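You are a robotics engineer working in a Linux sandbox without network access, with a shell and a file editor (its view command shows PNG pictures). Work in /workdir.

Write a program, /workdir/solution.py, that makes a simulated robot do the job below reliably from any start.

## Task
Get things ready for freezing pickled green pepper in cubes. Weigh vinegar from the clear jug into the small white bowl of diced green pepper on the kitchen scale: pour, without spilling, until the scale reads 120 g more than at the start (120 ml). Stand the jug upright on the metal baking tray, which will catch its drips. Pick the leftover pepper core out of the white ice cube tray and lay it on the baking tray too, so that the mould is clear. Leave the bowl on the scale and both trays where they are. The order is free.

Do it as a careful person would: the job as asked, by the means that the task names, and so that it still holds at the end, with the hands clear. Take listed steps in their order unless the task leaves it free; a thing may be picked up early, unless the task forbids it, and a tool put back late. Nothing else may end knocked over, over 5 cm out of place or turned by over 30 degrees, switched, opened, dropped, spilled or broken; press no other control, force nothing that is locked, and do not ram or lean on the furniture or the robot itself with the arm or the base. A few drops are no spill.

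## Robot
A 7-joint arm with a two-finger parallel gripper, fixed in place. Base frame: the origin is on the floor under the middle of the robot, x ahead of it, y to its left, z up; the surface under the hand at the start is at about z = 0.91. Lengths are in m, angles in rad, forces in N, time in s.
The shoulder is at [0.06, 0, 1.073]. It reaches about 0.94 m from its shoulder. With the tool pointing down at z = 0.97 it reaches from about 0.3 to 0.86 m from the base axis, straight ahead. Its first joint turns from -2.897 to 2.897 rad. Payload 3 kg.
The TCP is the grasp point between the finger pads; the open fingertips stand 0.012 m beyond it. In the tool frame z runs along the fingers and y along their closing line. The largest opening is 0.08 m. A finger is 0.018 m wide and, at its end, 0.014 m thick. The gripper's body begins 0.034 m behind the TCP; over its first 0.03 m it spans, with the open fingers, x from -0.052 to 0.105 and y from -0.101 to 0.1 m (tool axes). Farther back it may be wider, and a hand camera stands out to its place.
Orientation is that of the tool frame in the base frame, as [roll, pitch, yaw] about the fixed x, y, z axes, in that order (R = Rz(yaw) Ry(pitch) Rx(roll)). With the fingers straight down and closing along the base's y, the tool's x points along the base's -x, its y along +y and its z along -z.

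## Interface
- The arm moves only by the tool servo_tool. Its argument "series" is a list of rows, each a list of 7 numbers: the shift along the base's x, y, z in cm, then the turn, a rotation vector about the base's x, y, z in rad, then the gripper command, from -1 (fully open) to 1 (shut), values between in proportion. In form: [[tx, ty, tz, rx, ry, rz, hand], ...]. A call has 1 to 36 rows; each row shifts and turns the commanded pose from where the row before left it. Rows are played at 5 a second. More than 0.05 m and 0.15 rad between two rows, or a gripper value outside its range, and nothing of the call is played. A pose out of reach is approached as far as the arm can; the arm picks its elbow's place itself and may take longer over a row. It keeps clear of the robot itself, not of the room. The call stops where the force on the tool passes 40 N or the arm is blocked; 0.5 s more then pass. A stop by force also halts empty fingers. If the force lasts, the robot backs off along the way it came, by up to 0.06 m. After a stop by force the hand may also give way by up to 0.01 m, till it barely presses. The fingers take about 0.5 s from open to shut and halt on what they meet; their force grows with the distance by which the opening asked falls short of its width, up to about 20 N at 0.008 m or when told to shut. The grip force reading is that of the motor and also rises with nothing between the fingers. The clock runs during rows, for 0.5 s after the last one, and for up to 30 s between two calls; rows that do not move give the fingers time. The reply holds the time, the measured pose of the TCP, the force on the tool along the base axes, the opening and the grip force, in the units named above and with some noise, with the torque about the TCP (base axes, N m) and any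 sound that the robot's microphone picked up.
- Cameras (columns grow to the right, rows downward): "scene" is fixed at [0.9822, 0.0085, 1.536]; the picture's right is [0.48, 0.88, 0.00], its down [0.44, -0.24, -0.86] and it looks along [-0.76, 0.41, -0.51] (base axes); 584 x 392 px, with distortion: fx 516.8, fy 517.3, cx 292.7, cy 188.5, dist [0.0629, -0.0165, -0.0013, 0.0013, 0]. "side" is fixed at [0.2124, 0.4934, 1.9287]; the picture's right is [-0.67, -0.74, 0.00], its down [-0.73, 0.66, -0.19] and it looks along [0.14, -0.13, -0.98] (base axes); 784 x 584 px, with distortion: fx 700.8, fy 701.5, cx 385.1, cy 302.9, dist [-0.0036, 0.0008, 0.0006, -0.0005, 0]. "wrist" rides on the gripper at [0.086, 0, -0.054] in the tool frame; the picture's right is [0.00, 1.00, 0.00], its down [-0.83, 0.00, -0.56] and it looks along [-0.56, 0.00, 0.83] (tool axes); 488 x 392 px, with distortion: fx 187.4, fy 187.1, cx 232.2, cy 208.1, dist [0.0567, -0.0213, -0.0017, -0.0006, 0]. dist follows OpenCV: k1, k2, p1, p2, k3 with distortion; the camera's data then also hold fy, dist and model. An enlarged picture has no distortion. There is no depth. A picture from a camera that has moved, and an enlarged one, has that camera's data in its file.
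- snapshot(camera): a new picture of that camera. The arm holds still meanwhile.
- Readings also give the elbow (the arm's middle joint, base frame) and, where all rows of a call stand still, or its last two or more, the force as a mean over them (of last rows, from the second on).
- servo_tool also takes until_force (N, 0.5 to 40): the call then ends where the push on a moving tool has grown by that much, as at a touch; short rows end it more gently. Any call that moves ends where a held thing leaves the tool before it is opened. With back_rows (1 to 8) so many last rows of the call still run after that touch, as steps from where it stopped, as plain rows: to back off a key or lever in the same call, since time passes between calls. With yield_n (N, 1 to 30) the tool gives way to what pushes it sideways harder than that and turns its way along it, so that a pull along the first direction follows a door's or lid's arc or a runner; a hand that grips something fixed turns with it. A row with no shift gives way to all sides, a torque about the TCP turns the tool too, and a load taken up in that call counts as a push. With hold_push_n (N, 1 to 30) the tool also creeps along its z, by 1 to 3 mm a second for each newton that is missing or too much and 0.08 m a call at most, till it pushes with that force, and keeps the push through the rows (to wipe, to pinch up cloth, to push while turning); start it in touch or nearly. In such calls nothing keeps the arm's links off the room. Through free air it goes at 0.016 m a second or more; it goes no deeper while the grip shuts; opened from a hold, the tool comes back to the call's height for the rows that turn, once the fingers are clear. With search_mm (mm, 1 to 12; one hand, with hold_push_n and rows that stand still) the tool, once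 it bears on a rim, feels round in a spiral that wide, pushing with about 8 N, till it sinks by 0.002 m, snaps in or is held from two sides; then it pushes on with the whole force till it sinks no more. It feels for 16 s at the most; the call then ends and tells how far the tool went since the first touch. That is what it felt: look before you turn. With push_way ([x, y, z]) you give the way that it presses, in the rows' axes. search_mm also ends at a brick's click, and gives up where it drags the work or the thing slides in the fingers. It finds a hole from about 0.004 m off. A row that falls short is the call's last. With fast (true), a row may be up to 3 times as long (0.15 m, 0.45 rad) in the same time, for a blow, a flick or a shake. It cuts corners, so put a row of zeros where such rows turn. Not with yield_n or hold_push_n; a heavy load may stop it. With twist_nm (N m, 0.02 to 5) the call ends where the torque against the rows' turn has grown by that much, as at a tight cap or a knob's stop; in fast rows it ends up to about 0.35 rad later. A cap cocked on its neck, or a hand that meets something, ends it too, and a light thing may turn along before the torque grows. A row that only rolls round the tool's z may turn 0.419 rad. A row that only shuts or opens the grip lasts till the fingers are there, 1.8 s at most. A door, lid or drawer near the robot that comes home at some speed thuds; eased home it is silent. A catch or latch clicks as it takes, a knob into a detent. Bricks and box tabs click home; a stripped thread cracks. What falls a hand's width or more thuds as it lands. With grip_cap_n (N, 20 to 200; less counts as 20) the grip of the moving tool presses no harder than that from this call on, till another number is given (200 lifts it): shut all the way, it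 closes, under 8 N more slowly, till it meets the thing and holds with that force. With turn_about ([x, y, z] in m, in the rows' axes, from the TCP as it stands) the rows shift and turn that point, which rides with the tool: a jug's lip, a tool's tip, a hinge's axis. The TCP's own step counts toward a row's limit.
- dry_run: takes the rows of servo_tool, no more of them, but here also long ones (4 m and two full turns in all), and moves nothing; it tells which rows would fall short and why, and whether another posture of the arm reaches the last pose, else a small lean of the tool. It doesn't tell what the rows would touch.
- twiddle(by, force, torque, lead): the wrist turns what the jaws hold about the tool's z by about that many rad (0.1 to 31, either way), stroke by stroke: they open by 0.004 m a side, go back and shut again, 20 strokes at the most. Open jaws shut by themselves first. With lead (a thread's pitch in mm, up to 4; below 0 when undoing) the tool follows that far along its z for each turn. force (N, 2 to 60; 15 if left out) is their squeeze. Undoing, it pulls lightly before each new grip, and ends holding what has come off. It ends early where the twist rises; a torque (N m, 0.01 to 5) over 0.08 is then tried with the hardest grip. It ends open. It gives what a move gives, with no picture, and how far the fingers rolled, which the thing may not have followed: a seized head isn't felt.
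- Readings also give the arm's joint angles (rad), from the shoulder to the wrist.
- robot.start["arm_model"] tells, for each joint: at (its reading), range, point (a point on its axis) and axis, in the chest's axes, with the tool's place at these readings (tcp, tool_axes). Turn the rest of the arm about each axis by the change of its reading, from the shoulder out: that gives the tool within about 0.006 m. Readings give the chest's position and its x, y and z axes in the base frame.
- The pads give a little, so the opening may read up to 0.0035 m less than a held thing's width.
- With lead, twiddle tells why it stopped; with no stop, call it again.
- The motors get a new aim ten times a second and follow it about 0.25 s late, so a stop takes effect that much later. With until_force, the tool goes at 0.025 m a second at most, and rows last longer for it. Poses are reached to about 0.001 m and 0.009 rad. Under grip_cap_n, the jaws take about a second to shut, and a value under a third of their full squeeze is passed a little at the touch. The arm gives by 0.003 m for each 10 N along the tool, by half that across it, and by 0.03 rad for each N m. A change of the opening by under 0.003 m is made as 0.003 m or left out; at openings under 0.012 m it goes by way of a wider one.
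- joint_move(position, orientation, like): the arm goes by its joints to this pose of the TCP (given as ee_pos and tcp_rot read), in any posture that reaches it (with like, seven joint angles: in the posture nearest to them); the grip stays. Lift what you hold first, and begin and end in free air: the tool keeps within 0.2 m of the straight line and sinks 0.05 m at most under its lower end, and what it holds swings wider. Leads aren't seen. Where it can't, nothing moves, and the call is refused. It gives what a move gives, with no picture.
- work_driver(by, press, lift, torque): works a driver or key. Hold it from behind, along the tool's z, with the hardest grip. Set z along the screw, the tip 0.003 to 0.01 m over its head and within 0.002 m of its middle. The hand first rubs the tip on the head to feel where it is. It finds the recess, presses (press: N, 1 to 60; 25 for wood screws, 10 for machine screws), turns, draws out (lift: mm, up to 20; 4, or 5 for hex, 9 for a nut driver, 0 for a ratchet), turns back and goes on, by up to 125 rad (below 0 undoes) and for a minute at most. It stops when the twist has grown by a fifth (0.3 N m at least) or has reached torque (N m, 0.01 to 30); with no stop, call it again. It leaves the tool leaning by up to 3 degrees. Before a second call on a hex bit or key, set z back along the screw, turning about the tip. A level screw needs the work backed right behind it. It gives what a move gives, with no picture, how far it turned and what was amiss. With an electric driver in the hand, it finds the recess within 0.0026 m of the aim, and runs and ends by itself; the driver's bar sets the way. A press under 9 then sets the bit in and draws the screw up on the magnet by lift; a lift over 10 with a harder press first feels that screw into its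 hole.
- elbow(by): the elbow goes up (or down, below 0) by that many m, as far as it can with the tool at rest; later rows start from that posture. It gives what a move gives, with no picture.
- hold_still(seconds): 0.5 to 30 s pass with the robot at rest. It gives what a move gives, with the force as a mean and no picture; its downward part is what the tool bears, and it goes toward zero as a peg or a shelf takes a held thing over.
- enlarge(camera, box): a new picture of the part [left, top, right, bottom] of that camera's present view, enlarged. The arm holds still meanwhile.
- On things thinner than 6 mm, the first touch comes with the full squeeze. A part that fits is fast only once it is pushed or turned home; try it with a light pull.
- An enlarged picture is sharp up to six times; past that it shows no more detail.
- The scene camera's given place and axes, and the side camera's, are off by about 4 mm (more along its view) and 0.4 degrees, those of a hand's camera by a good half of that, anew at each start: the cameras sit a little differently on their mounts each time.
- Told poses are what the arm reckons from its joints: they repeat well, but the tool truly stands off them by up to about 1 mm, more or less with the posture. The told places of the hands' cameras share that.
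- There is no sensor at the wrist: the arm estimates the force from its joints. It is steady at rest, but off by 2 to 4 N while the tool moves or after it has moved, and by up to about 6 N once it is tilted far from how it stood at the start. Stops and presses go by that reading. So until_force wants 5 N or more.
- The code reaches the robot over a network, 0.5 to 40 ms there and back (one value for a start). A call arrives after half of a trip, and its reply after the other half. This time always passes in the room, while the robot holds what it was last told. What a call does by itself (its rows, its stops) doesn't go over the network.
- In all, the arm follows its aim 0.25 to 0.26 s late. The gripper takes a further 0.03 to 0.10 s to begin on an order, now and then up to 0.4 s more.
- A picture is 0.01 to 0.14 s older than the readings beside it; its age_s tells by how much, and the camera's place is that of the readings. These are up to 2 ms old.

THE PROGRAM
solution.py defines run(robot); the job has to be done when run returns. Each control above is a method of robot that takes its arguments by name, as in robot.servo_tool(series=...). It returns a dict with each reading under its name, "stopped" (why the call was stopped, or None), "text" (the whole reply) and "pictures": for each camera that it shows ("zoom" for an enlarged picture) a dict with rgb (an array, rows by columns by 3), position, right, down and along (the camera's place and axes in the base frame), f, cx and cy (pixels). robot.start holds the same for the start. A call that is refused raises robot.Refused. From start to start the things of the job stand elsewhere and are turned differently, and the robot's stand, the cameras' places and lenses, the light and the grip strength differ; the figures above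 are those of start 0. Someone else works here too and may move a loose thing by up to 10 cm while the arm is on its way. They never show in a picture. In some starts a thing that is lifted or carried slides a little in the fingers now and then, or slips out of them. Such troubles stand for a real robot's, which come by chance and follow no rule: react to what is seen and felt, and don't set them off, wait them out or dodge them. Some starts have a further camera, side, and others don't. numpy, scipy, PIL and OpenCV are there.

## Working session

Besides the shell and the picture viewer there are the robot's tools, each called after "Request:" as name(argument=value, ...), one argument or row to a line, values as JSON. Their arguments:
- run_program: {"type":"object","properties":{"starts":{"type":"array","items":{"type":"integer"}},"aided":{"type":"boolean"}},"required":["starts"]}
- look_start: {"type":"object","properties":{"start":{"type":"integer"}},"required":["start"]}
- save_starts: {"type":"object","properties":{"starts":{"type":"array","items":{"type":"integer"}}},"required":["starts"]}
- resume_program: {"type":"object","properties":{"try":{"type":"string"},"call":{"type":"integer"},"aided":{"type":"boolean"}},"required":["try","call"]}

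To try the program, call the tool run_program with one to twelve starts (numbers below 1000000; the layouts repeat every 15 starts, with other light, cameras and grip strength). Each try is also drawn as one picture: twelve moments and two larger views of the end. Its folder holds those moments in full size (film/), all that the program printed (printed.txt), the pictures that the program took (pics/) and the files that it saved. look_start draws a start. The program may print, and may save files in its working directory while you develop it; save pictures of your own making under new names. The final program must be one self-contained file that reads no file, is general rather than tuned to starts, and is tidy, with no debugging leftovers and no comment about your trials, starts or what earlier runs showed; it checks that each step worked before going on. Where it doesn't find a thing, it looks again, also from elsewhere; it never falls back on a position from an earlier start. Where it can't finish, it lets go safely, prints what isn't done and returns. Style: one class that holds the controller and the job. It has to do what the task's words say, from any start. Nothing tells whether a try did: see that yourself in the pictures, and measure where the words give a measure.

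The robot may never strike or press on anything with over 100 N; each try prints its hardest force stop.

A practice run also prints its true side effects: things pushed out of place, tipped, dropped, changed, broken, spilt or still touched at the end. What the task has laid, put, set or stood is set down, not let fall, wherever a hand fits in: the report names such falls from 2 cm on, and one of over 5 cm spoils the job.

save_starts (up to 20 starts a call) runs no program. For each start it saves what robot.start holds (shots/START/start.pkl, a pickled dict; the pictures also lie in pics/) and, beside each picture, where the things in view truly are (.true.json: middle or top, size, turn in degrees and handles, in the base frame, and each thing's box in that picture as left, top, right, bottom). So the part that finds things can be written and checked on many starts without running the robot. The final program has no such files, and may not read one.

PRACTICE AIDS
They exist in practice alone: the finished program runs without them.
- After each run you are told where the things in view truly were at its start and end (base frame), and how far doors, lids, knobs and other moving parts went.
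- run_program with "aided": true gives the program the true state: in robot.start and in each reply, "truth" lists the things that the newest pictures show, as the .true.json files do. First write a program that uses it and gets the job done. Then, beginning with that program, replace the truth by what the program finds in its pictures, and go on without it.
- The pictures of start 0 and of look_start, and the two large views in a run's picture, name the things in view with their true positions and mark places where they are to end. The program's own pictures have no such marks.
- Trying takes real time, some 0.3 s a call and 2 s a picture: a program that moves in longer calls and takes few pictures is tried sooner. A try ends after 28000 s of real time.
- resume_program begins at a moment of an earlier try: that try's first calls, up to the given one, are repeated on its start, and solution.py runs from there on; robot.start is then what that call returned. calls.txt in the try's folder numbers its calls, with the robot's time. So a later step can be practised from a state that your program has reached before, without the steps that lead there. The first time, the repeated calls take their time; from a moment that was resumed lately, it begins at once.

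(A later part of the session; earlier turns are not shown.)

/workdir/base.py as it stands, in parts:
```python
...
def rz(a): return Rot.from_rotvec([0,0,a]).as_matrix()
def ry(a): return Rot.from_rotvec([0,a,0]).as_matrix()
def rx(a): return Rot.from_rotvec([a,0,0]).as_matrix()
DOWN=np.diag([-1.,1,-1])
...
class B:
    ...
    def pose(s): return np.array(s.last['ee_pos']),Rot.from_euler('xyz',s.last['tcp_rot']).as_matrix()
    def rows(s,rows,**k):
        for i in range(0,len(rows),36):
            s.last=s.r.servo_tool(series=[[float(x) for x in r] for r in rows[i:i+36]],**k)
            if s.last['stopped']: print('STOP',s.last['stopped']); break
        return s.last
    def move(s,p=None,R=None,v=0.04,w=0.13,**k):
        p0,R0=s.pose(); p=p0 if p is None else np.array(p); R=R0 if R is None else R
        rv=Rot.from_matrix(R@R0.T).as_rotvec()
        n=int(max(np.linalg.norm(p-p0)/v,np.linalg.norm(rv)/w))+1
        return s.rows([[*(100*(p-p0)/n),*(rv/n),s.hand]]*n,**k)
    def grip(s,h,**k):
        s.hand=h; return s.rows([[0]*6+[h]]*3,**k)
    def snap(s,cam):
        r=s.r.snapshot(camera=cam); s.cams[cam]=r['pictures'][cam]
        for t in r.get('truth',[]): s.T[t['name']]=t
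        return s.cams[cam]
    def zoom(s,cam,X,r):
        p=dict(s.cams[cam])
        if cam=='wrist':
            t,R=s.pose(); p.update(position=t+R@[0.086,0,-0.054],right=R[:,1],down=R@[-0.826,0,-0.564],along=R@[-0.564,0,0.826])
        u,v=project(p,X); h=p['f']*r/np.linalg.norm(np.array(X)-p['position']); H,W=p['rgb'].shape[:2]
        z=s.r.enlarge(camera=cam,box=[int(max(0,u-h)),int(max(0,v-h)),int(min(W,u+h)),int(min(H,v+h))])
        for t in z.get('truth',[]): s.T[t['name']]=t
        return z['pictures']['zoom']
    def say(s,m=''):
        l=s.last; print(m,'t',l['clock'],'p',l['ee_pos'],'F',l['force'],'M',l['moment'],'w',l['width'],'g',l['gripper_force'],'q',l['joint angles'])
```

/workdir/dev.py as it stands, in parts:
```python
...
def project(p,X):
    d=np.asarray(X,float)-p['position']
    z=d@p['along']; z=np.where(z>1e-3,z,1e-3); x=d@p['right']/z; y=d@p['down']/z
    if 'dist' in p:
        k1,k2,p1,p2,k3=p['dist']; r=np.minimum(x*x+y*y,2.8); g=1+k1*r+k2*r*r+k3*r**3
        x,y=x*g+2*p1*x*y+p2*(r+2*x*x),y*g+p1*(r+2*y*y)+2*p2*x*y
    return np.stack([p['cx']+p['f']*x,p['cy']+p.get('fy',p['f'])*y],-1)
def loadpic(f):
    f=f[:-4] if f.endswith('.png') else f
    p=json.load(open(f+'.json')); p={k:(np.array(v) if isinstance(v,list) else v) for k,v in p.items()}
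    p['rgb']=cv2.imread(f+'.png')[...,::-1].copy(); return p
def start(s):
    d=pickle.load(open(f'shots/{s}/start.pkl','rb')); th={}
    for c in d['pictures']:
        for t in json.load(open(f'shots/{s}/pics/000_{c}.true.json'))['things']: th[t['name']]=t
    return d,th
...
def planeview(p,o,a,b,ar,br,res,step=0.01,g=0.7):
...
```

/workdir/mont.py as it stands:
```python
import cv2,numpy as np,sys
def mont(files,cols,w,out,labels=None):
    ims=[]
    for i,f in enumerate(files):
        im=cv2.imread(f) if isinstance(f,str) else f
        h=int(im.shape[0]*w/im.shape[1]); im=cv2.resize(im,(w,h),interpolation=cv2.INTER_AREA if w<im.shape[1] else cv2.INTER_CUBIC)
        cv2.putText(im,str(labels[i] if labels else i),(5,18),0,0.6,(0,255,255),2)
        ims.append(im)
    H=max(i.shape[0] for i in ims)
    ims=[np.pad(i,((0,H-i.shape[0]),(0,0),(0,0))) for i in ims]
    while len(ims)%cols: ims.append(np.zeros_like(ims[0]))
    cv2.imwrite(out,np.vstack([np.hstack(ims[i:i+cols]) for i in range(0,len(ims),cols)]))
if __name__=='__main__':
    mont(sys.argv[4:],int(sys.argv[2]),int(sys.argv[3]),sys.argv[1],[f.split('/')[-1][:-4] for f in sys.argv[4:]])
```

View /workdir/v/a.png

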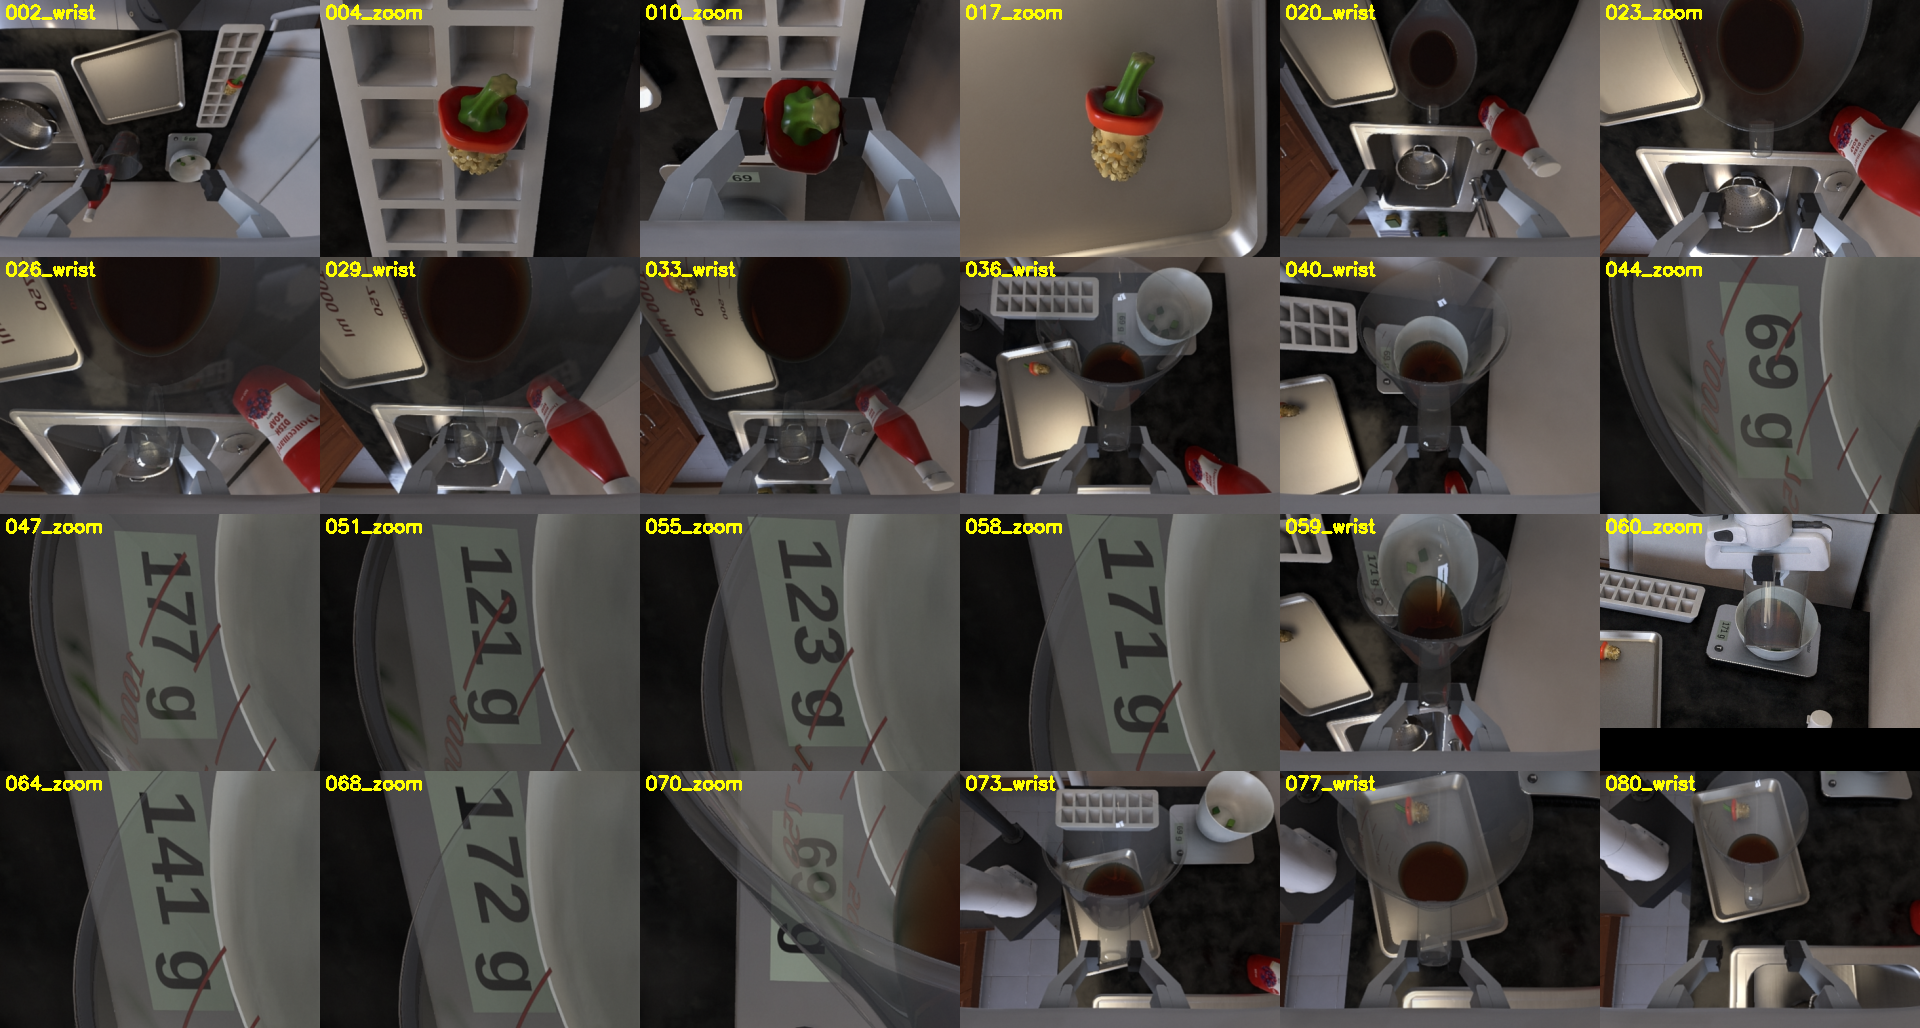

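```bash
cd /workdir
cp exp.py exp_full.py; cat > exp.py <<'E'
def run(robot):
    b=B(robot)
    flat=lambda yaw: rz(yaw+np.pi)@DOWN
    bowl=np.array(b.T['small white bowl']['centre']); ra=np.radians(b.T['small white bowl']['yaw']-90); Rm=rz(ra); o=np.array([*bowl[:2],0])
    c=np.array(b.T['red pepper core']['centre'])
    b.move(c+Rm@[0,-0.1,0.25],flat(ra+np.pi))
    b.hand=-0.6; b.move(c+[0,0,0.06]); b.move(c+[0,0,0.002],v=0.012); b.say('core at')
    for w in [0.047,0.0435,0.040,0.0365,0.033,0.0295]:
        b.grip(1-w/0.04); print(w,b.last['width'],b.last['gripper_force'],b.last['text'].split('\n')[9:-2]); b.last=robot.hold_still(seconds=1); print('    ',b.last['width'],b.last['gripper_force']); b.zoom('wrist',c,0.035)
    print(list(b.last.keys()))
    r=robot.dry_run(series=[[60,0,0,0,0,0,1]]); print(r)
E
cat base.py exp.py > solution.py
```

```text
(no output)
```

Request:
run_program(
  starts=[1],
  aided=true,
)

```text
start 1: the program ran to its end; ended at 23 s after 22 calls; force stops 0; side effects: core is still touched; picture: runs/008_start1/film.png
truly, at the start (base frame, m): measuring jug middle [0.552, 0.332, 0.982], turned -43.0 degrees; small white bowl middle [0.421, 0.577, 0.961], turned 135.0 degrees; tray top [0.356, 0.222, 0.914], turned -32.0 degrees; red pepper core middle [0.147, 0.414, 0.958], turned -140.0 degrees; ice cube tray middle [0.167, 0.407, 0.926], turned -135.0 degrees; kitchen scale tare button middle [0.385, 0.463, 0.929], slid to -0.0 (shut 0.0, open 0.002); green pepper chunk middle [0.393, 0.564, 0.935], turned -149.0 degrees; green pepper chunk middle [0.42, 0.546, 0.935], turned -94.0 degrees; green pepper chunk middle [0.396, 0.593, 0.935], turned 152.0 degrees; kitchen scale middle [0.407, 0.563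, 0.919], turned -45.0 degrees; green pepper chunk middle [0.447, 0.56, 0.935], turned -37.0 degrees; green pepper chunk middle [0.449, 0.592, 0.935], turned 23.0 degrees; baking tray middle [0.356, 0.222, 0.919], turned -32.0 degrees
truly, at the end (base frame, m): measuring jug middle [0.552, 0.332, 0.982], turned -43.0 degrees; small white bowl middle [0.421, 0.577, 0.961], turned 135.0 degrees; tray top [0.356, 0.222, 0.914], turned -32.0 degrees; red pepper core middle [0.148, 0.413, 0.958], turned -140.0 degrees; ice cube tray middle [0.167, 0.407, 0.926], turned -135.0 degrees; kitchen scale tare button middle [0.385, 0.463, 0.929], slid to -0.0 (shut 0.0, open 0.002); baking tray middle [0.356, 0.222, 0.919], turned -32.0 degrees; green pepper chunk middle [0.393, 0.564, 0.935], turned -149.0 degrees; kitchen scale middle [0.407, 0.563, 0.919], turned -45.0 degrees; green pepper chunk middle [0.42, 0.546, 0.935], turned -94.0 degrees; green pepper chunk middle [0.396, 0.593, 0.935], turned 152.0 degrees; green pepper chunk middle [0.447, 0.56, 0.935], turned -37.0 degrees; green pepper chunk middle [0.449, 0.592, 0.935], turned 23.0 degrees
truly, parts that move: kitchen scale tare button slides from 0 (shut) to 2 (open) mm: -0 at the start, -0 to -0 on the way, -0 at the end
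389 12.7
0.033 0.0382 20.9 ['elbow: [0.062, 0.018, 1.3991]', "joints allow a turn about the tool's z of: [1.571, -4.363]"]
     0.0382 21.3
0.0295 0.0356 24.5 ['elbow: [0.062, 0.018, 1.3991]', "joints allow a turn about the tool's z of: [1.571, -4.363]"]
     0.0356 24.3
['stopped', 'text', 'clock', 'ee_pos', 'tcp_rot', 'force', 'mean force', 'moment', 'width', 'gripper_force', 'joint angles', 'elbow', 'chest position', 'chest axes', 'truth', 'pictures']
{'stopped': None, 'text': 'every row is in reach', 'every row is in reach': '', 'truth': [{'name': 'measuring jug', 'centre': [0.552, 0.332, 0.982], 'size': [0.173, 0.12, 0.145], 'yaw': -43.0, 'tilt': 0, 'foot_top_z': [0.91, 1.055], 'handles': [[0.611, 0.277, 0.99]]}, {'name': 'small white bowl', 'centre': [0.421, 0.577, 0.961], 'size': [0.16, 0.16, 0.066], 'yaw': 135.0, 'tilt': 0, 'foot_top_z': [0.928, 0.994]}, {'name': 'tray', 'top': [0.356, 0.222, 0.914], 'size': [0.265, 0.175], 'yaw': -32.0}, {'name': 'red pepper core', 'centre': [0.148, 0.413, 0.958], 'size': [0.059, 0.042, 0.035], 'yaw': -140.0, 'tilt': 21, 'foot_top_z': [0.931, 0.985]}, {'name': 'ice cube tray', 'centre': [0.167, 0.407, 0.926], 'size': [0.27, 0.105, 0.032], 'yaw': -135.0, 'tilt': 0, 'foot_top_z': [0.91, 0.942]}, {'name': 'kitchen scale tare button', 'centre': [0.385, 0.463, 0.929], 'handles': [[0.385, 0.463, 0.931]], 'moves': 'slides', 'axis': [0.0, 0.0, -1.0], 'now': -0.0, 'shut_open': [0.0, 0.002]}, {'name': 'baking tray', 'centre': [0.356, 0.222, 0.919], 'size': [0.3, 0.21, 0.018], 'yaw': -32.0, 'tilt': 0, 'foot_top_z': [0.91, 0.928]}, {'name': 'green pepper chunk', 'centre': [0.393, 0.564, 0.935], 'size': [0.02, 0.016, 0.007], 'yaw': -149.0, 'tilt': 0, 'foot_top_z': [0.932, 0.939]}, {'name': 'kitchen scale', 'centre': [0.407, 0.563, 0.919], 'size':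 [0.17, 0.22, 0.018], 'yaw': -45.0, 'tilt': 0, 'foot_top_z': [0.91, 0.928]}, {'name': 'green pepper chunk', 'centre': [0.42, 0.546, 0.935], 'size': [0.018, 0.019, 0.006], 'yaw': -94.0, 'tilt': 0, 'foot_top_z': [0.932, 0.938]}, {'name': 'green pepper chunk', 'centre': [0.396, 0.593, 0.935], 'size': [0.019, 0.017, 0.006], 'yaw': 152.0, 'tilt': 0, 'foot_top_z': [0.932, 0.938]}, {'name': 'green pepper chunk', 'centre': [0.447, 0.56, 0.935], 'size': [0.019, 0.02, 0.006], 'yaw': -37.0, 'tilt': 0, 'foot_top_z': [0.932, 0.938]}, {'name': 'green pepper chunk', 'centre': [0.449, 0.592, 0.935], 'size': [0.017, 0.021, 0.007], 'yaw': 23.0, 'tilt': 0, 'foot_top_z': [0.932, 0.939]}], 'pictures': {}}
```

```bash
cd /workdir; cut -c1-40 runs/008_start1/printed.txt | head -13; python3 mont.py v/a.png 6 300 $(ls runs/008_start1/pics/*zoom.png)
```

```text
core at t 5.3 p [0.1477, 0.4133, 0.9599]
0.047 0.0472 0.1 ['elbow: [0.062, 0.018,
     0.0472 0.1
0.0435 0.0439 0.1 ['elbow: [0.062, 0.018
     0.0439 0.1
0.04 0.0407 3.0 ['elbow: [0.062, 0.018, 
     0.0407 2.8
0.0365 0.0389 13.1 ['elbow: [0.062, 0.01
     0.0389 12.7
0.033 0.0382 20.9 ['elbow: [0.062, 0.018
     0.0382 21.3
0.0295 0.0356 24.5 ['elbow: [0.062, 0.01
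     0.0356 24.3
```

View /workdir/v/a.png

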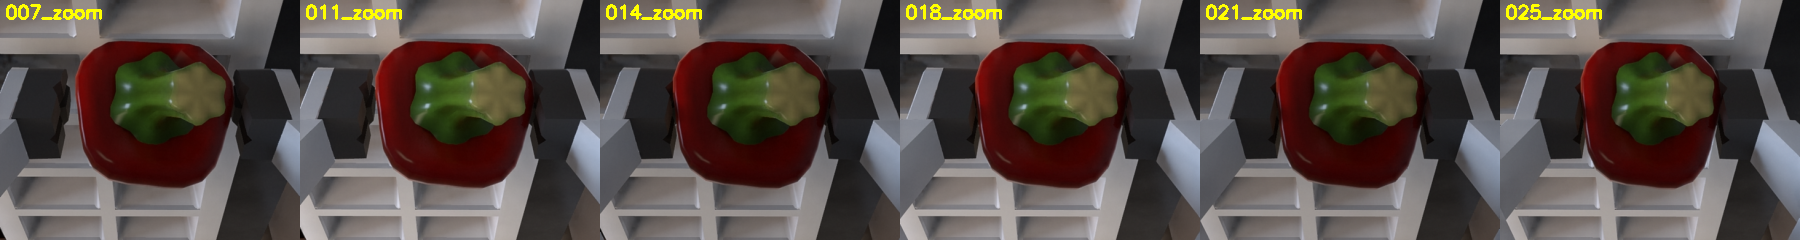

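```bash
cd /workdir
python3 -c "
from dev import *
P=loadpic('runs/002_start12/pics/005_zoom');a=np.radians(45);u=np.array([np.cos(a),np.sin(a),0]);v=np.array([-u[1],u[0],0])
S=loadpic('shots/13/pics/000_side');d,th=start(13)
ims=[planeview(P,np.array([0.463,0.619,0.928]),u,v,(-0.13,0.13),(-0.1,0.1),0.0003),planeview(S,np.array([0.218,0.387,0.942]),u,v,(-0.15,0.15),(-0.07,0.07),0.00035),planeview(S,np.array([0.395,0.182,0.928]),v,-u,(-0.17,0.17),(-0.125,0.125),0.0004)]
im=np.zeros((1070,1730,3),np.uint8);im[:ims[0].shape[0],:ims[0].shape[1]]=ims[0];im[668:668+ims[1].shape[0],:ims[1].shape[1]]=ims[1];im[:ims[2].shape[0],870:870+ims[2].shape[1]]=ims[2];cv2.imwrite('v/a.png',im)"; fc-list 2>/dev/null | head -5; find / -iname "*.ttf" -o -iname "*.otf" 2>/dev/null | head
```

```text
(no output)
```

View /workdir/v/a.png

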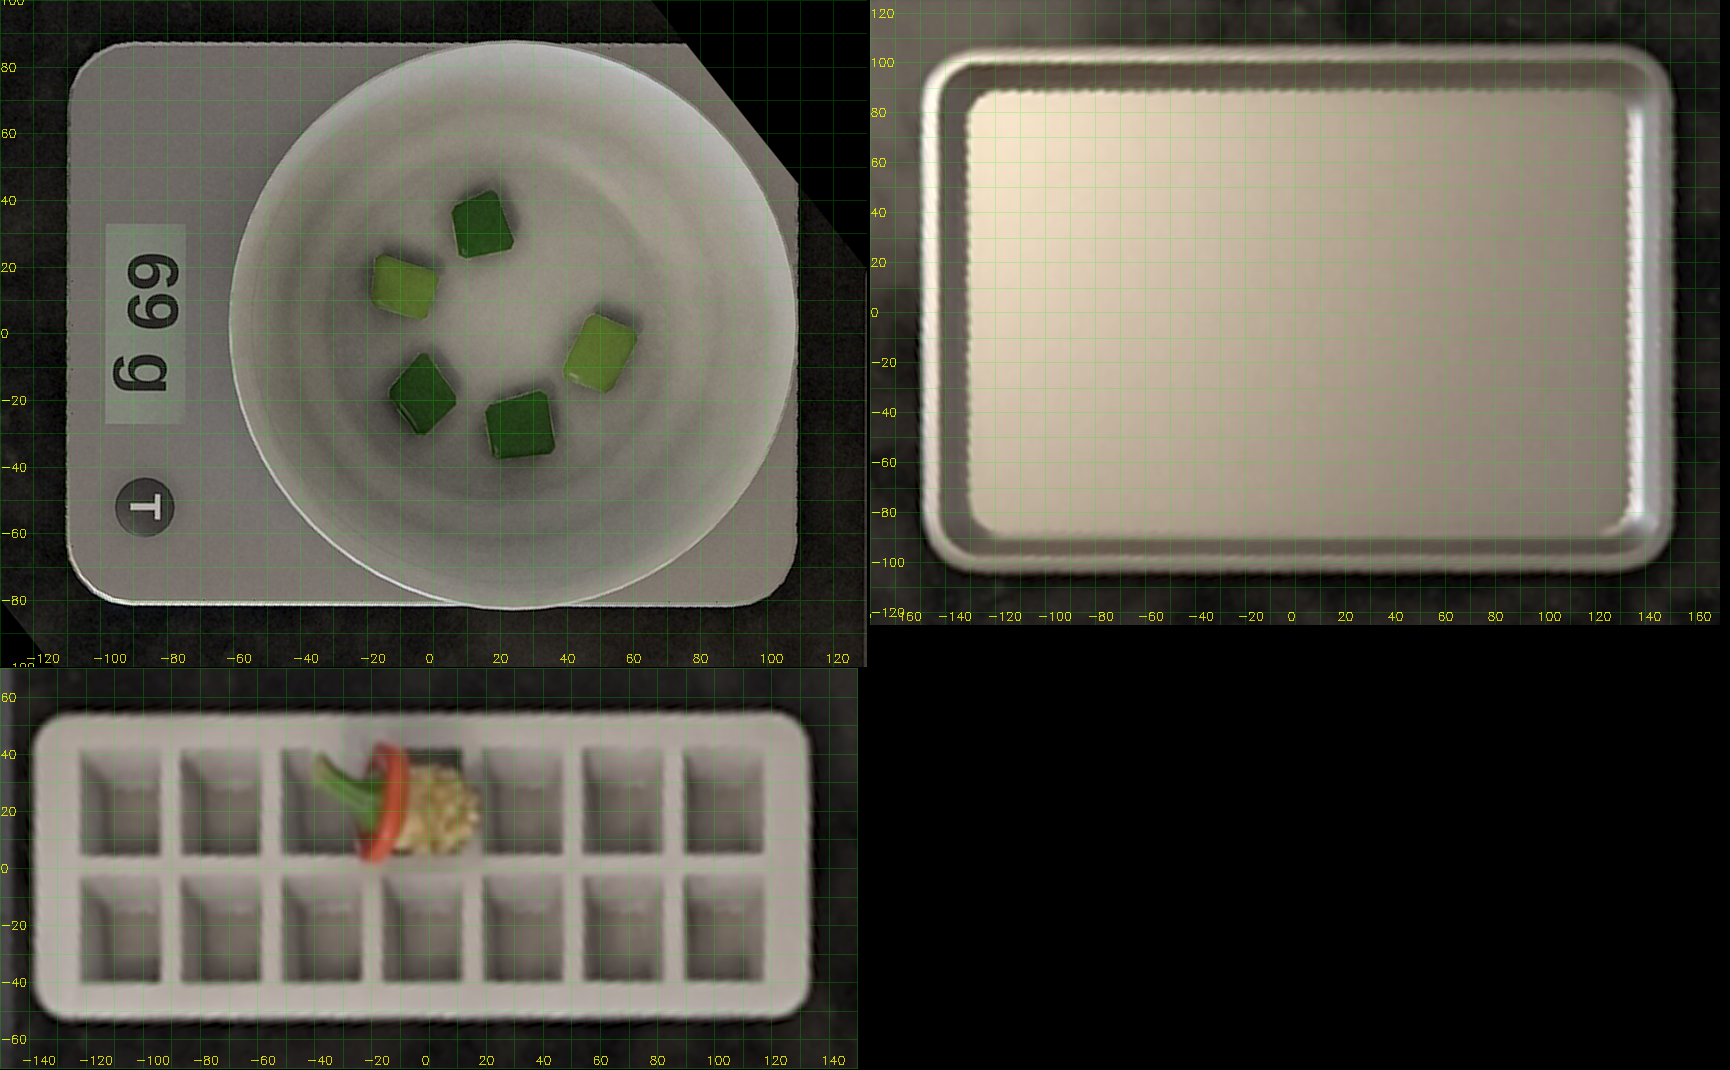

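Request:
save_starts(
  starts=[20,21,22,23,24,25,26,27,28,29,30,31,32,33,34,35,36,37,38,39],
)

```text
shots/20: start.pkl, pics/000_scene.true.json, pics/000_wrist.true.json, pics/000_side.true.json
shots/21: start.pkl, pics/000_scene.true.json, pics/000_wrist.true.json, pics/000_side.true.json
shots/22: start.pkl, pics/000_scene.true.json, pics/000_wrist.true.json, pics/000_side.true.json
shots/23: start.pkl, pics/000_scene.true.json, pics/000_wrist.true.json, pics/000_side.true.json
shots/24: start.pkl, pics/000_scene.true.json, pics/000_wrist.true.json, pics/000_side.true.json
shots/25: start.pkl, pics/000_scene.true.json, pics/000_wrist.true.json, pics/000_side.true.json
shots/26: start.pkl, pics/000_scene.true.json, pics/000_wrist.true.json, pics/000_side.true.json
shots/27: start.pkl, pics/000_scene.true.json, pics/000_wrist.true.json, pics/000_side.true.json
shots/28: start.pkl, pics/000_scene.true.json, pics/000_wrist.true.json, pics/000_side.true.json
shots/29: start.pkl, pics/000_scene.true.json, pics/000_wrist.true.json, pics/000_side.true.json
shots/30: start.pkl, pics/000_scene.true.json, pics/000_wrist.true.json, pics/000_side.true.json
shots/31: start.pkl, pics/000_scene.true.json, pics/000_wrist.true.json, pics/000_side.true.json
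shots/32: start.pkl, pics/000_scene.true.json, pics/000_wrist.true.json, pics/000_side.true.json
shots/33: start.pkl, pics/000_scene.true.json, pics/000_wrist.true.json, pics/000_side.true.json
shots/34: start.pkl, pics/000_scene.true.json, pics/000_wrist.true.json, pics/000_side.true.json
shots/35: start.pkl, pics/000_scene.true.json, pics/000_wrist.true.json, pics/000_side.true.json
shots/36: start.pkl, pics/000_scene.true.json, pics/000_wrist.true.json, pics/000_side.true.json
shots/37: start.pkl, pics/000_scene.true.json, pics/000_wrist.true.json, pics/000_side.true.json
shots/38: start.pkl, pics/000_scene.true.json, pics/000_wrist.true.json, pics/000_side.true.json
shots/39: start.pkl, pics/000_scene.true.json, pics/000_wrist.true.json, pics/000_side.true.json
```

Request:
save_starts(
  starts=[40,41,42,43,44,45,46,47,48,49,50,51,52,53,54,55,56,57,58,59],
)

```text
shots/40: start.pkl, pics/000_scene.true.json, pics/000_wrist.true.json, pics/000_side.true.json
shots/41: start.pkl, pics/000_scene.true.json, pics/000_wrist.true.json, pics/000_side.true.json
shots/42: start.pkl, pics/000_scene.true.json, pics/000_wrist.true.json, pics/000_side.true.json
shots/43: start.pkl, pics/000_scene.true.json, pics/000_wrist.true.json, pics/000_side.true.json
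shots/44: start.pkl, pics/000_scene.true.json, pics/000_wrist.true.json, pics/000_side.true.json
shots/45: start.pkl, pics/000_scene.true.json, pics/000_wrist.true.json, pics/000_side.true.json
shots/46: start.pkl, pics/000_scene.true.json, pics/000_wrist.true.json, pics/000_side.true.json
shots/47: start.pkl, pics/000_scene.true.json, pics/000_wrist.true.json, pics/000_side.true.json
shots/48: start.pkl, pics/000_scene.true.json, pics/000_wrist.true.json, pics/000_side.true.json
shots/49: start.pkl, pics/000_scene.true.json, pics/000_wrist.true.json, pics/000_side.true.json
shots/50: start.pkl, pics/000_scene.true.json, pics/000_wrist.true.json, pics/000_side.true.json
shots/51: start.pkl, pics/000_scene.true.json, pics/000_wrist.true.json, pics/000_side.true.json
shots/52: start.pkl, pics/000_scene.true.json, pics/000_wrist.true.json, pics/000_side.true.json
shots/53: start.pkl, pics/000_scene.true.json, pics/000_wrist.true.json, pics/000_side.true.json
shots/54: start.pkl, pics/000_scene.true.json, pics/000_wrist.true.json, pics/000_side.true.json
shots/55: start.pkl, pics/000_scene.true.json, pics/000_wrist.true.json, pics/000_side.true.json
shots/56: start.pkl, pics/000_scene.true.json, pics/000_wrist.true.json, pics/000_side.true.json
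shots/57: start.pkl, pics/000_scene.true.json, pics/000_wrist.true.json, pics/000_side.true.json
shots/58: start.pkl, pics/000_scene.true.json, pics/000_wrist.true.json, pics/000_side.true.json
shots/59: start.pkl, pics/000_scene.true.json, pics/000_wrist.true.json, pics/000_side.true.json
```

```bash
cd /workdir
cat > per.py <<'E'
import numpy as np, cv2
from scipy import fft, ndimage, optimize
from base import project
COUNTER=0.91
def outline(corners, closed=True, gap=0.002):
    c=np.array(corners,complex); c=np.r_[c,c[:1]] if closed else c
    s=np.r_[0,np.cumsum(abs(np.diff(c)))]; t=np.linspace(0,s[-1],int(s[-1]/gap)+2)
    p=np.interp(t,s,c); d=np.diff(p)
    return np.stack([(p[1:]+p[:-1])/2, 1j*d/abs(d)])
def rounded(length,width,radius,at=0):
    arc=radius*np.exp(1j*np.linspace(0,np.pi/2,12)); x,y=length/2-radius,width/2-radius
    return outline(at+np.concatenate([complex(x*a,y*b)+arc*1j**k for k,(a,b) in enumerate([(1,1),(-1,1),(-1,-1),(1,-1)])]))
def circle(r,at=0): return rounded(2*r,2*r,r*0.999,at)
def jug_rim():
    a=np.linspace(-np.pi,np.pi,120,endpoint=False)
    return (0.059+0.0135*np.exp(-(a/0.36)**2))*np.exp(1j*a)
SH={
 'bowl':(0.084,1,circle(0.08)),
 'scale':(0.018,360,np.hstack([rounded(0.22,0.17,0.02),rounded(0.024,0.06,0.001,-0.085),circle(0.009,-0.085-0.055j)])),
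 'mould':(0.032,180,np.hstack([rounded(0.27,0.105,0.013)]*2+[rounded(0.0285,0.038,0.002,complex(0.0352*i,y)) for i in range(-3,4) for y in(-0.022,0.022)])),
 'tray':(0.018,180,np.hstack([rounded(0.30,0.21,0.022)])),
}
def top_view(pic,centre,half,z,step,turn=1):
    n=int(half/step); g=np.arange(-n,n+1)*step
    P=centre+turn*(g[None]+1j*g[:,None]); X=np.stack([P.real,P.imag,np.full(P.shape,z)],-1)
    q=project(pic,X).astype(np.float32); H,W=pic['rgb'].shape[:2]
    ok=(q[...,0]>1)&(q[...,0]<W-2)&(q[...,1]>1)&(q[...,1]<H-2)&((X-pic['position'])@pic['along']>0.02)
    px=pic['f']*step/np.linalg.norm(X[n,n]-pic['position'])
    src=cv2.GaussianBlur(pic['rgb'].astype(np.float32),(0,0),max(0.3,0.4*px))
    return cv2.remap(src,q[...,0],q[...,1],cv2.INTER_LINEAR,borderMode=cv2.BORDER_REPLICATE),ok
def edge_field(rgb,ok,soft,blur=0.7):
    g=cv2.GaussianBlur(np.log(rgb.mean(-1)+20),(0,0),blur); gy,gx=np.gradient(g); e=gx+1j*gy
    return (e*e/(abs(e)**2+soft**2)*ok).astype(np.complex64)
def score_maps(pics,name,centre,half,step,yaws,soft=0.04,slack=1):
    h,_,(pt,nr)=SH[name]; out=0
    reach=abs(pt).max()+step; fields=[edge_field(*top_view(p,centre,half+reach,COUNTER+h,step),soft) for p in pics]
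    n=fields[0].shape[0]; N=fft.next_fast_len(n); F=[fft.fft2(f,(N,N)) for f in fields]; m=n//2-int(half/step); maps=[]
    for yaw in yaws:
        r=np.exp(1j*yaw); T=np.zeros((N,N),np.complex64); q=pt*r/step
        np.add.at(T,(np.round(q.imag).astype(int),np.round(q.real).astype(int)),(nr*r)**2/len(pt)); T=fft.fft2(T).conj()
        maps.append([ndimage.maximum_filter(fft.ifft2(f*T).real[m:n-m,m:n-m],2*slack+1) for f in F])
    return np.array(maps)
E
cat > t_coarse.py <<'E'
from dev import *
from per import *
import sys,time
names={'bowl':'small white bowl','scale':'kitchen scale','mould':'ice cube tray','tray':'baking tray'}
L={}
for s in range(60):
    for n,t in start(s)[1].items(): L.setdefault(s%15,{})[n]=t
for s in range(int(sys.argv[1]),int(sys.argv[2])):
    d,_=start(s); th=L[s%15]; pics=[d['pictures'][c] for c in('scene','wrist')]; line=f'{s:2d}'; t0=time.time()
    for name in names:
        if names[name] not in th: line+=' none';continue
        t=th[names[name]]; c=complex(*t['centre'][:2]); step=0.005; half=0.85; cen=0.1+0j
        yaws=np.radians(np.arange(0,min(SH[name][1],180),5)); M=score_maps(pics,name,cen,half,step,yaws).clip(0)
        S=(M**2).sum(1)**0.5; B=S.max(0); g=(np.arange(B.shape[0])-B.shape[0]//2)*step; P=cen+g[None]+1j*g[:,None]; near=abs(P-c)<0.025
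        line+=f' | {name} {B[near].max():.2f} ({M[:,0].max(0)[near].max():.2f} {M[:,1].max(0)[near].max():.2f}) f {B[abs(P-c)>0.06].max():.2f}'+('!' if B[near].max()<B[~near].max() else ' ')
    print(line,round(time.time()-t0,1))
E
python3 t_coarse.py 0 30
```

```text
 0 | bowl 0.67 (0.67 0.00) f 0.71! none | mould 0.45 (0.45 0.05) f 0.37  | tray 1.07 (0.86 0.64) f 0.61  0.8
 1 | bowl 1.14 (0.78 0.89) f 0.50  | scale 0.84 (0.68 0.60) f 0.65  | mould 0.76 (0.56 0.64) f 0.46  | tray 1.19 (0.86 0.88) f 0.79  0.9
 2 | bowl 1.05 (0.77 0.71) f 0.58  | scale 0.83 (0.59 0.58) f 0.73  | mould 0.69 (0.63 0.29) f 0.40  | tray 1.19 (0.87 0.81) f 0.65  1.0
 3 | bowl 1.04 (0.75 0.72) f 0.55  none | mould 0.89 (0.56 0.69) f 0.49  | tray 1.29 (0.91 0.91) f 0.67  0.6
 4 | bowl 0.95 (0.76 0.61) f 0.48  | scale 0.85 (0.63 0.60) f 0.70  | mould 0.86 (0.56 0.69) f 0.47  | tray 1.08 (0.82 0.76) f 0.78  0.9
 5 | bowl 0.88 (0.88 0.00) f 0.67  | scale 0.64 (0.64 0.09) f 0.69! | mould 0.71 (0.71 0.02) f 0.42  | tray 1.11 (0.94 0.59) f 0.82  0.9
 6 | bowl 1.17 (0.87 0.78) f 0.60  | scale 0.93 (0.71 0.60) f 0.66  | mould 0.83 (0.64 0.54) f 0.51  | tray 1.14 (0.86 0.78) f 0.69  0.9
 7 | bowl 0.82 (0.78 0.30) f 0.84! none | mould 0.49 (0.48 0.09) f 0.36  | tray 1.18 (0.95 0.71) f 0.68  0.6
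 8 | bowl 1.02 (0.90 0.48) f 0.51  none | mould 1.00 (0.69 0.72) f 0.53  | tray 1.35 (0.98 0.93) f 0.96  0.6
 9 | bowl 1.03 (0.71 0.74) f 0.46  | scale 0.79 (0.59 0.53) f 0.58  | mould 0.88 (0.57 0.67) f 0.45  | tray 0.93 (0.86 0.34) f 0.72  0.9
10 | bowl 1.06 (0.74 0.76) f 0.64  | scale 0.82 (0.60 0.57) f 0.68  | mould 0.86 (0.50 0.70) f 0.40  | tray 1.13 (0.93 0.64) f 0.76  0.9
11 | bowl 1.19 (0.83 0.85) f 0.56  | scale 0.86 (0.63 0.59) f 0.64  | mould 0.87 (0.61 0.62) f 0.47  | tray 1.13 (0.91 0.67) f 0.75  1.0
12 | bowl 0.88 (0.76 0.43) f 0.84  none | mould 0.52 (0.51 0.13) f 0.34  | tray 1.22 (0.94 0.79) f 0.69  0.6
13 | bowl 0.89 (0.76 0.51) f 0.52  | scale 0.85 (0.68 0.51) f 0.70  | mould 0.93 (0.62 0.69) f 0.49  | tray 1.26 (0.97 0.80) f 0.90  0.9
14 | bowl 1.15 (0.76 0.86) f 0.73  none | mould 0.94 (0.57 0.75) f 0.49  | tray 1.21 (0.83 0.89) f 0.73  0.7
15 | bowl 0.82 (0.79 0.20) f 0.62  none | mould 0.92 (0.59 0.70) f 0.51  | tray 1.28 (0.84 0.96) f 0.90  0.7
16 | bowl 1.16 (0.78 0.89) f 0.56  | scale 0.86 (0.58 0.63) f 0.66  | mould 0.51 (0.48 0.22) f 0.32  | tray 1.20 (0.89 0.81) f 0.75  1.0
17 | bowl 1.11 (0.80 0.76) f 0.74  | scale 0.88 (0.67 0.58) f 0.81  | mould 0.78 (0.74 0.24) f 0.47  | tray 1.20 (0.88 0.82) f 0.68  1.1
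18 | bowl 0.82 (0.75 0.32) f 0.58  none | mould 0.61 (0.60 0.13) f 0.42  | tray 1.06 (0.83 0.66) f 0.80  0.7
19 | bowl 1.17 (0.78 0.87) f 0.80  | scale 0.93 (0.70 0.61) f 0.74  | mould 0.53 (0.51 0.11) f 0.36  | tray 1.12 (0.93 0.63) f 0.82  0.9
20 | bowl 1.01 (0.85 0.56) f 0.56  | scale 0.86 (0.62 0.59) f 0.66  | mould 0.94 (0.62 0.71) f 0.48  | tray 1.20 (0.89 0.80) f 0.87  0.9
21 | bowl 0.88 (0.88 0.00) f 0.74  | scale 0.77 (0.77 0.06) f 0.68  | mould 0.75 (0.75 0.00) f 0.43  | tray 0.88 (0.78 0.41) f 0.64  0.9
22 | bowl 0.97 (0.80 0.54) f 0.49  none | mould 0.93 (0.61 0.71) f 0.50  | tray 1.26 (0.98 0.80) f 0.92  0.7
23 | bowl 0.88 (0.83 0.29) f 0.79  none | mould 0.65 (0.59 0.27) f 0.36  | tray 1.36 (0.97 0.96) f 0.78  0.6
24 | bowl 1.07 (0.77 0.74) f 0.49  | scale 0.78 (0.59 0.51) f 0.69  | mould 0.98 (0.77 0.61) f 0.52  | tray 1.35 (0.97 0.93) f 0.80  0.9
25 | bowl 0.89 (0.76 0.46) f 0.81  | scale 0.87 (0.63 0.60) f 0.73  | mould 0.76 (0.46 0.61) f 0.41  | tray 1.15 (0.84 0.78) f 0.97  0.9
26 | bowl 1.13 (0.82 0.78) f 0.52  | scale 0.88 (0.66 0.58) f 0.64  | mould 0.92 (0.59 0.71) f 0.50  | tray 1.11 (0.89 0.66) f 0.81  0.9
27 | bowl 0.73 (0.73 0.00) f 0.69  none | mould 0.43 (0.43 0.03) f 0.34  | tray 1.27 (0.90 0.89) f 0.72  0.6
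28 | bowl 1.17 (0.79 0.86) f 0.59  | scale 0.88 (0.61 0.63) f 0.77  | mould 0.57 (0.50 0.26) f 0.35  | tray 1.32 (0.97 0.89) f 0.75  0.9
29 | bowl 0.77 (0.77 0.04) f 0.52  none | mould 0.49 (0.49 0.05) f 0.34  | tray 1.16 (0.93 0.69) f 0.72  0.6
```

```bash
cd /workdir
cat > exp.py <<'E'
def run(robot):
    b=B(robot); log=[]
    def J(m=''):
        j=b.T['measuring jug']; p,R=b.pose(); h=R.T@(j['handles'][0]-p)
        print(m,'t',b.last['clock'],'jug',j['centre'],j['yaw'],j['tilt'],'h',np.round(h,3),'g',b.last['gripper_force']); return j
    def q7for(p,yaw):
        az=np.arctan2(p[1],p[0]-0.06); return (np.pi-(yaw-az)+3.93)%(2*np.pi)-3.93
    def swing(p,yaw,v=0.04,w=0.13):
        p0,R0=b.pose(); y0=np.arctan2(R0[1,0],R0[0,0]); p=np.array(p)
        d=-(q7for(p,yaw)-q7for(p0,y0))+np.arctan2(p[1],p[0]-0.06)-np.arctan2(p0[1],p0[0]-0.06)
        n=int(max(np.linalg.norm(p-p0)/v,abs(d)/w))+1
        b.rows([[*(100*(p-p0)/n),0,0,d/n,b.hand]]*n)
    flat=lambda yaw: rz(yaw+np.pi)@DOWN
    bowl=np.array(b.T['small white bowl']['centre']); ra=np.radians(b.T['small white bowl']['yaw']-90); Rm=rz(ra); o=np.array([*bowl[:2],0])
    disp=o+Rm@[-0.105,0,0.928]
    j=b.T['measuring jug']; a=np.radians(j['yaw']); H=rz(a); c=np.array([*j['centre'][:2],0.91])+H@[-0.0135,0,0]; g=c+H@[0.093,0,0.116]
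    swing(g+[0,0,0.17]-H[:,0]*0.03,a+np.pi)
    R=flat(a+np.pi); b.hand=-0.3
    b.move(g+[0,0,0.08],R); b.move(g,R,v=0.012)
    b.grip(1,grip_cap_n=20); b.say('grip')
    b.move(g+[0,0,0.11]+H@[-0.04,0,0],v=0.003); b.snap('wrist'); J('up')
    al=ra+np.radians(90); F=rz(al)
    swing(o+Rm@[-0.13,-0.24,1.14],al,v=0.006,w=0.05); b.snap('wrist'); j=J('turned')
    T=lambda pitch,roll: F@rx(-np.radians(roll))@ry(np.radians(pitch))@rz(np.pi)@DOWN
    b.move(None,T(-34,0),w=0.025);b.snap('wrist'); j=J('pitched'); rel=j['tilt']+34
    b.grip(1,grip_cap_n=200); b.say('firm')
    def at(t,roll=10):
        lip=o+[0,0,0.994+0.02+0.045/np.tan(np.radians(t))]+F@[-0.015,0.0,0]
        return lip-F@rx(-np.radians(roll))@ry(np.radians(t))@[0.166,0,0.027],T(t-rel,roll)
    P,R=at(45); b.move(b.pose()[0]*[1,1,0]+[0,0,P[2]],R,v=0.01,w=0.03); b.move(P,v=0.01); b.snap('wrist'); J('there')
    def read(t):
        z=b.zoom('wrist',disp,0.045); p,R=b.pose(); a=R[:,2]; tilt=rel+np.degrees(np.arcsin(-a@F[:,0])); log.append((t,b.last['clock'],tilt,z,disp,ra)); print(len(log)-1,t,b.last['clock'],round(tilt,2),b.T['measuring jug']['tilt'])
    prev=45
    for t,holds in [(50,0),(54,0),(56,0),(58,1),(60,2),(62,5),(63,3),(63.5,2),(64,2),(67,1),(62,2),(66,1),(67,1),(68,2),(70,5),(72,1),(75,2),(78,2)]:
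        (p0,R0),(p1,R1)=at(prev),at(t); n=int(abs(t-prev)/3)+1; prev=t
        b.rows([[*(100*(p1-p0)/n),*(Rot.from_matrix(R1@R0.T).as_rotvec()/n),1]]*n); read(t)
        for k in range(holds): b.last=robot.hold_still(seconds=[1,1,2,4,8][k]); read(t)
    pickle.dump(log,open('log.pkl','wb'))
E
cat base.py exp.py > solution.py
```

```text
(no output)
```

Request:
run_program(
  starts=[1],
  aided=true,
)

```text
start 1: the program ran to its end; ended at 123 s after 115 calls; force stops 0; side effects: jug tipped; jug is still touched; picture: runs/011_start1/film.png
truly, at the start (base frame, m): measuring jug middle [0.552, 0.332, 0.982], turned -43.0 degrees; small white bowl middle [0.421, 0.577, 0.961], turned 135.0 degrees; tray top [0.356, 0.222, 0.914], turned -32.0 degrees; red pepper core middle [0.147, 0.414, 0.958], turned -140.0 degrees; ice cube tray middle [0.167, 0.407, 0.926], turned -135.0 degrees; kitchen scale tare button middle [0.385, 0.463, 0.929], slid to -0.0 (shut 0.0, open 0.002); green pepper chunk middle [0.393, 0.564, 0.935], turned -149.0 degrees; green pepper chunk middle [0.42, 0.546, 0.935], turned -94.0 degrees; green pepper chunk middle [0.396, 0.593, 0.935], turned 152.0 degrees; kitchen scale middle [0.407, 0.563, 0.919], turned -45.0 degrees; green pepper chunk middle [0.447, 0.56, 0.935], turned -37.0 degrees; green pepper chunk middle [0.449, 0.592, 0.935], turned 23.0 degrees; baking tray middle [0.356, 0.222, 0.919], turned -32.0 degrees
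truly, at the end (base frame, m): measuring jug middle [0.487, 0.496, 1.09], turned -86.0 degrees; small white bowl middle [0.421, 0.577, 0.961], turned 135.0 degrees; tray top [0.356, 0.222, 0.914], turned -32.0 degrees; red pepper core middle [0.147, 0.414, 0.958], turned -140.0 degrees; green pepper chunk middle [0.42, 0.546, 0.935], turned -94.0 degrees; green pepper chunk middle [0.448, 0.56, 0.935], turned -36.0 degrees; green pepper chunk middle [0.393, 0.564, 0.935], turned -149.0 degrees; green pepper chunk middle [0.449, 0.592, 0.935], turned 23.0 degrees; kitchen scale tare button middle [0.385, 0.463, 0.929], slid to -0.0 (shut 0.0, open 0.002); green pepper chunk middle [0.396, 0.593, 0.935], turned 152.0 degrees; kitchen scale middle [0.407, 0.563, 0.919], turned -45.0 degrees; dish soap flip lid middle [0.732, 0.379, 1.129], turned to -0.0 degrees (shut 0.0, open 150.0); dish soap middle [0.733, 0.379, 1.016], turned -45.0 degrees; ice cube tray middle [0.167, 0.407, 0.926], turned -135.0 degrees; baking tray middle [0.356, 0.222, 0.919], turned -32.0 degrees
truly, parts that move: kitchen scale tare button slides from 0 (shut) to 2 (open) mm: -0 at the start, -0 to -0 on the way, -0 at the end; dish soap flip lid turns from 0 (shut) to 150 (open) degrees: -0 at the start, -0 to -0 on the way, -0 at the end; tap spout turns from 0 (shut) to 60 (open) degrees: 0 at the start, 0 to 0 on the way, 0 at the end
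grip t 8.2 p [0.6101, 0.2772, 1.0253] F [1.7, -0.5, -0.4] M [0.05, 0.41, 0.13] w 0.022 g 19.9 q [0.792, 0.257, -0.351, 1.869, 0.106, 1.03, 1.15]
up t 17.3 jug [0.553, 0.334, 1.055] -44.0 35 h [-0.02  -0.     0.031] g 19.5
turned t 20.9 jug [0.47, 0.344, 1.058] -45.0 35 h [-0.021 -0.     0.032] g 19.5
pitched t 26.3 jug [0.468, 0.345, 1.057] -45.0 34 h [-0.034  0.     0.016] g 19.8
firm t 27.4 p [0.4986, 0.3151, 1.141] F [1.8, 0.5, -6.9] M [-0.07, 0.14, 0.08] w 0.022 g 39.5 q [0.773, 0.052, -0.354, 1.859, 0.571, 1.497, 1.089]
there t 33.5 jug [0.51, 0.487, 1.067] -56.0 46 h [-0.035  0.     0.015] g 39.6
0 50 34.5 50.2 51
1 54 35.5 54.17 55
2 56 36.3 56.1 57
3 58 37.1 58.17 59
4 58 38.6 58.05 59
5 60 39.4 59.97 61
6 60 41.0 59.97 61
7 60 42.6 59.97 61
8 62 43.4 62.24 63
9 62 44.9 62.24 63
10 62 46.5 62.24 63
11 62 49.1 62.24 63
12 62 53.7 62.24 63
13 62 62.2 62.24 63
14 63 63.0 63.18 64
15 63 64.6 63.18 64
16 63 66.1 63.18 64
17 63 68.7 63.18 64
18 63.5 69.5 63.63 64
19 63.5 71.0 63.63 64
20 63.5 72.6 63.63 64
21 64 73.4 64.03 65
22 64 75.0 64.03 65
23 64 76.5 64.03 65
24 67 77.6 67.26 68
25 67 79.2 67.27 68
26 62 80.2 62.15 63
27 62 81.8 62.15 63
28 62 83.3 62.15 63
29 66 84.5 66.19 67
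30 66 86.1 66.24 67
31 67 86.9 67.14 68
32 67 88.4 67.14 68
33 68 89.2 68.02 69
34 68 90.8 68.02 69
35 68 92.4 68.02 69
36 70 93.2 70.01 71
37 70 94.7 70.01 71
38 70 96.3 70.01 71
39 70 98.9 70.01 71
40 70 103.5 70.01 71
41 70 112.0 70.01 71
42 72 112.8 71.96 73
43 72 114.4 71.96 73
44 75 115.4 75.32 76
45 75 116.9 75.32 76
46 75 118.5 75.32 76
47 78 119.5 78.13 79
48 78 121.1 78.13 79
49 78 122.6 78.13 79
```

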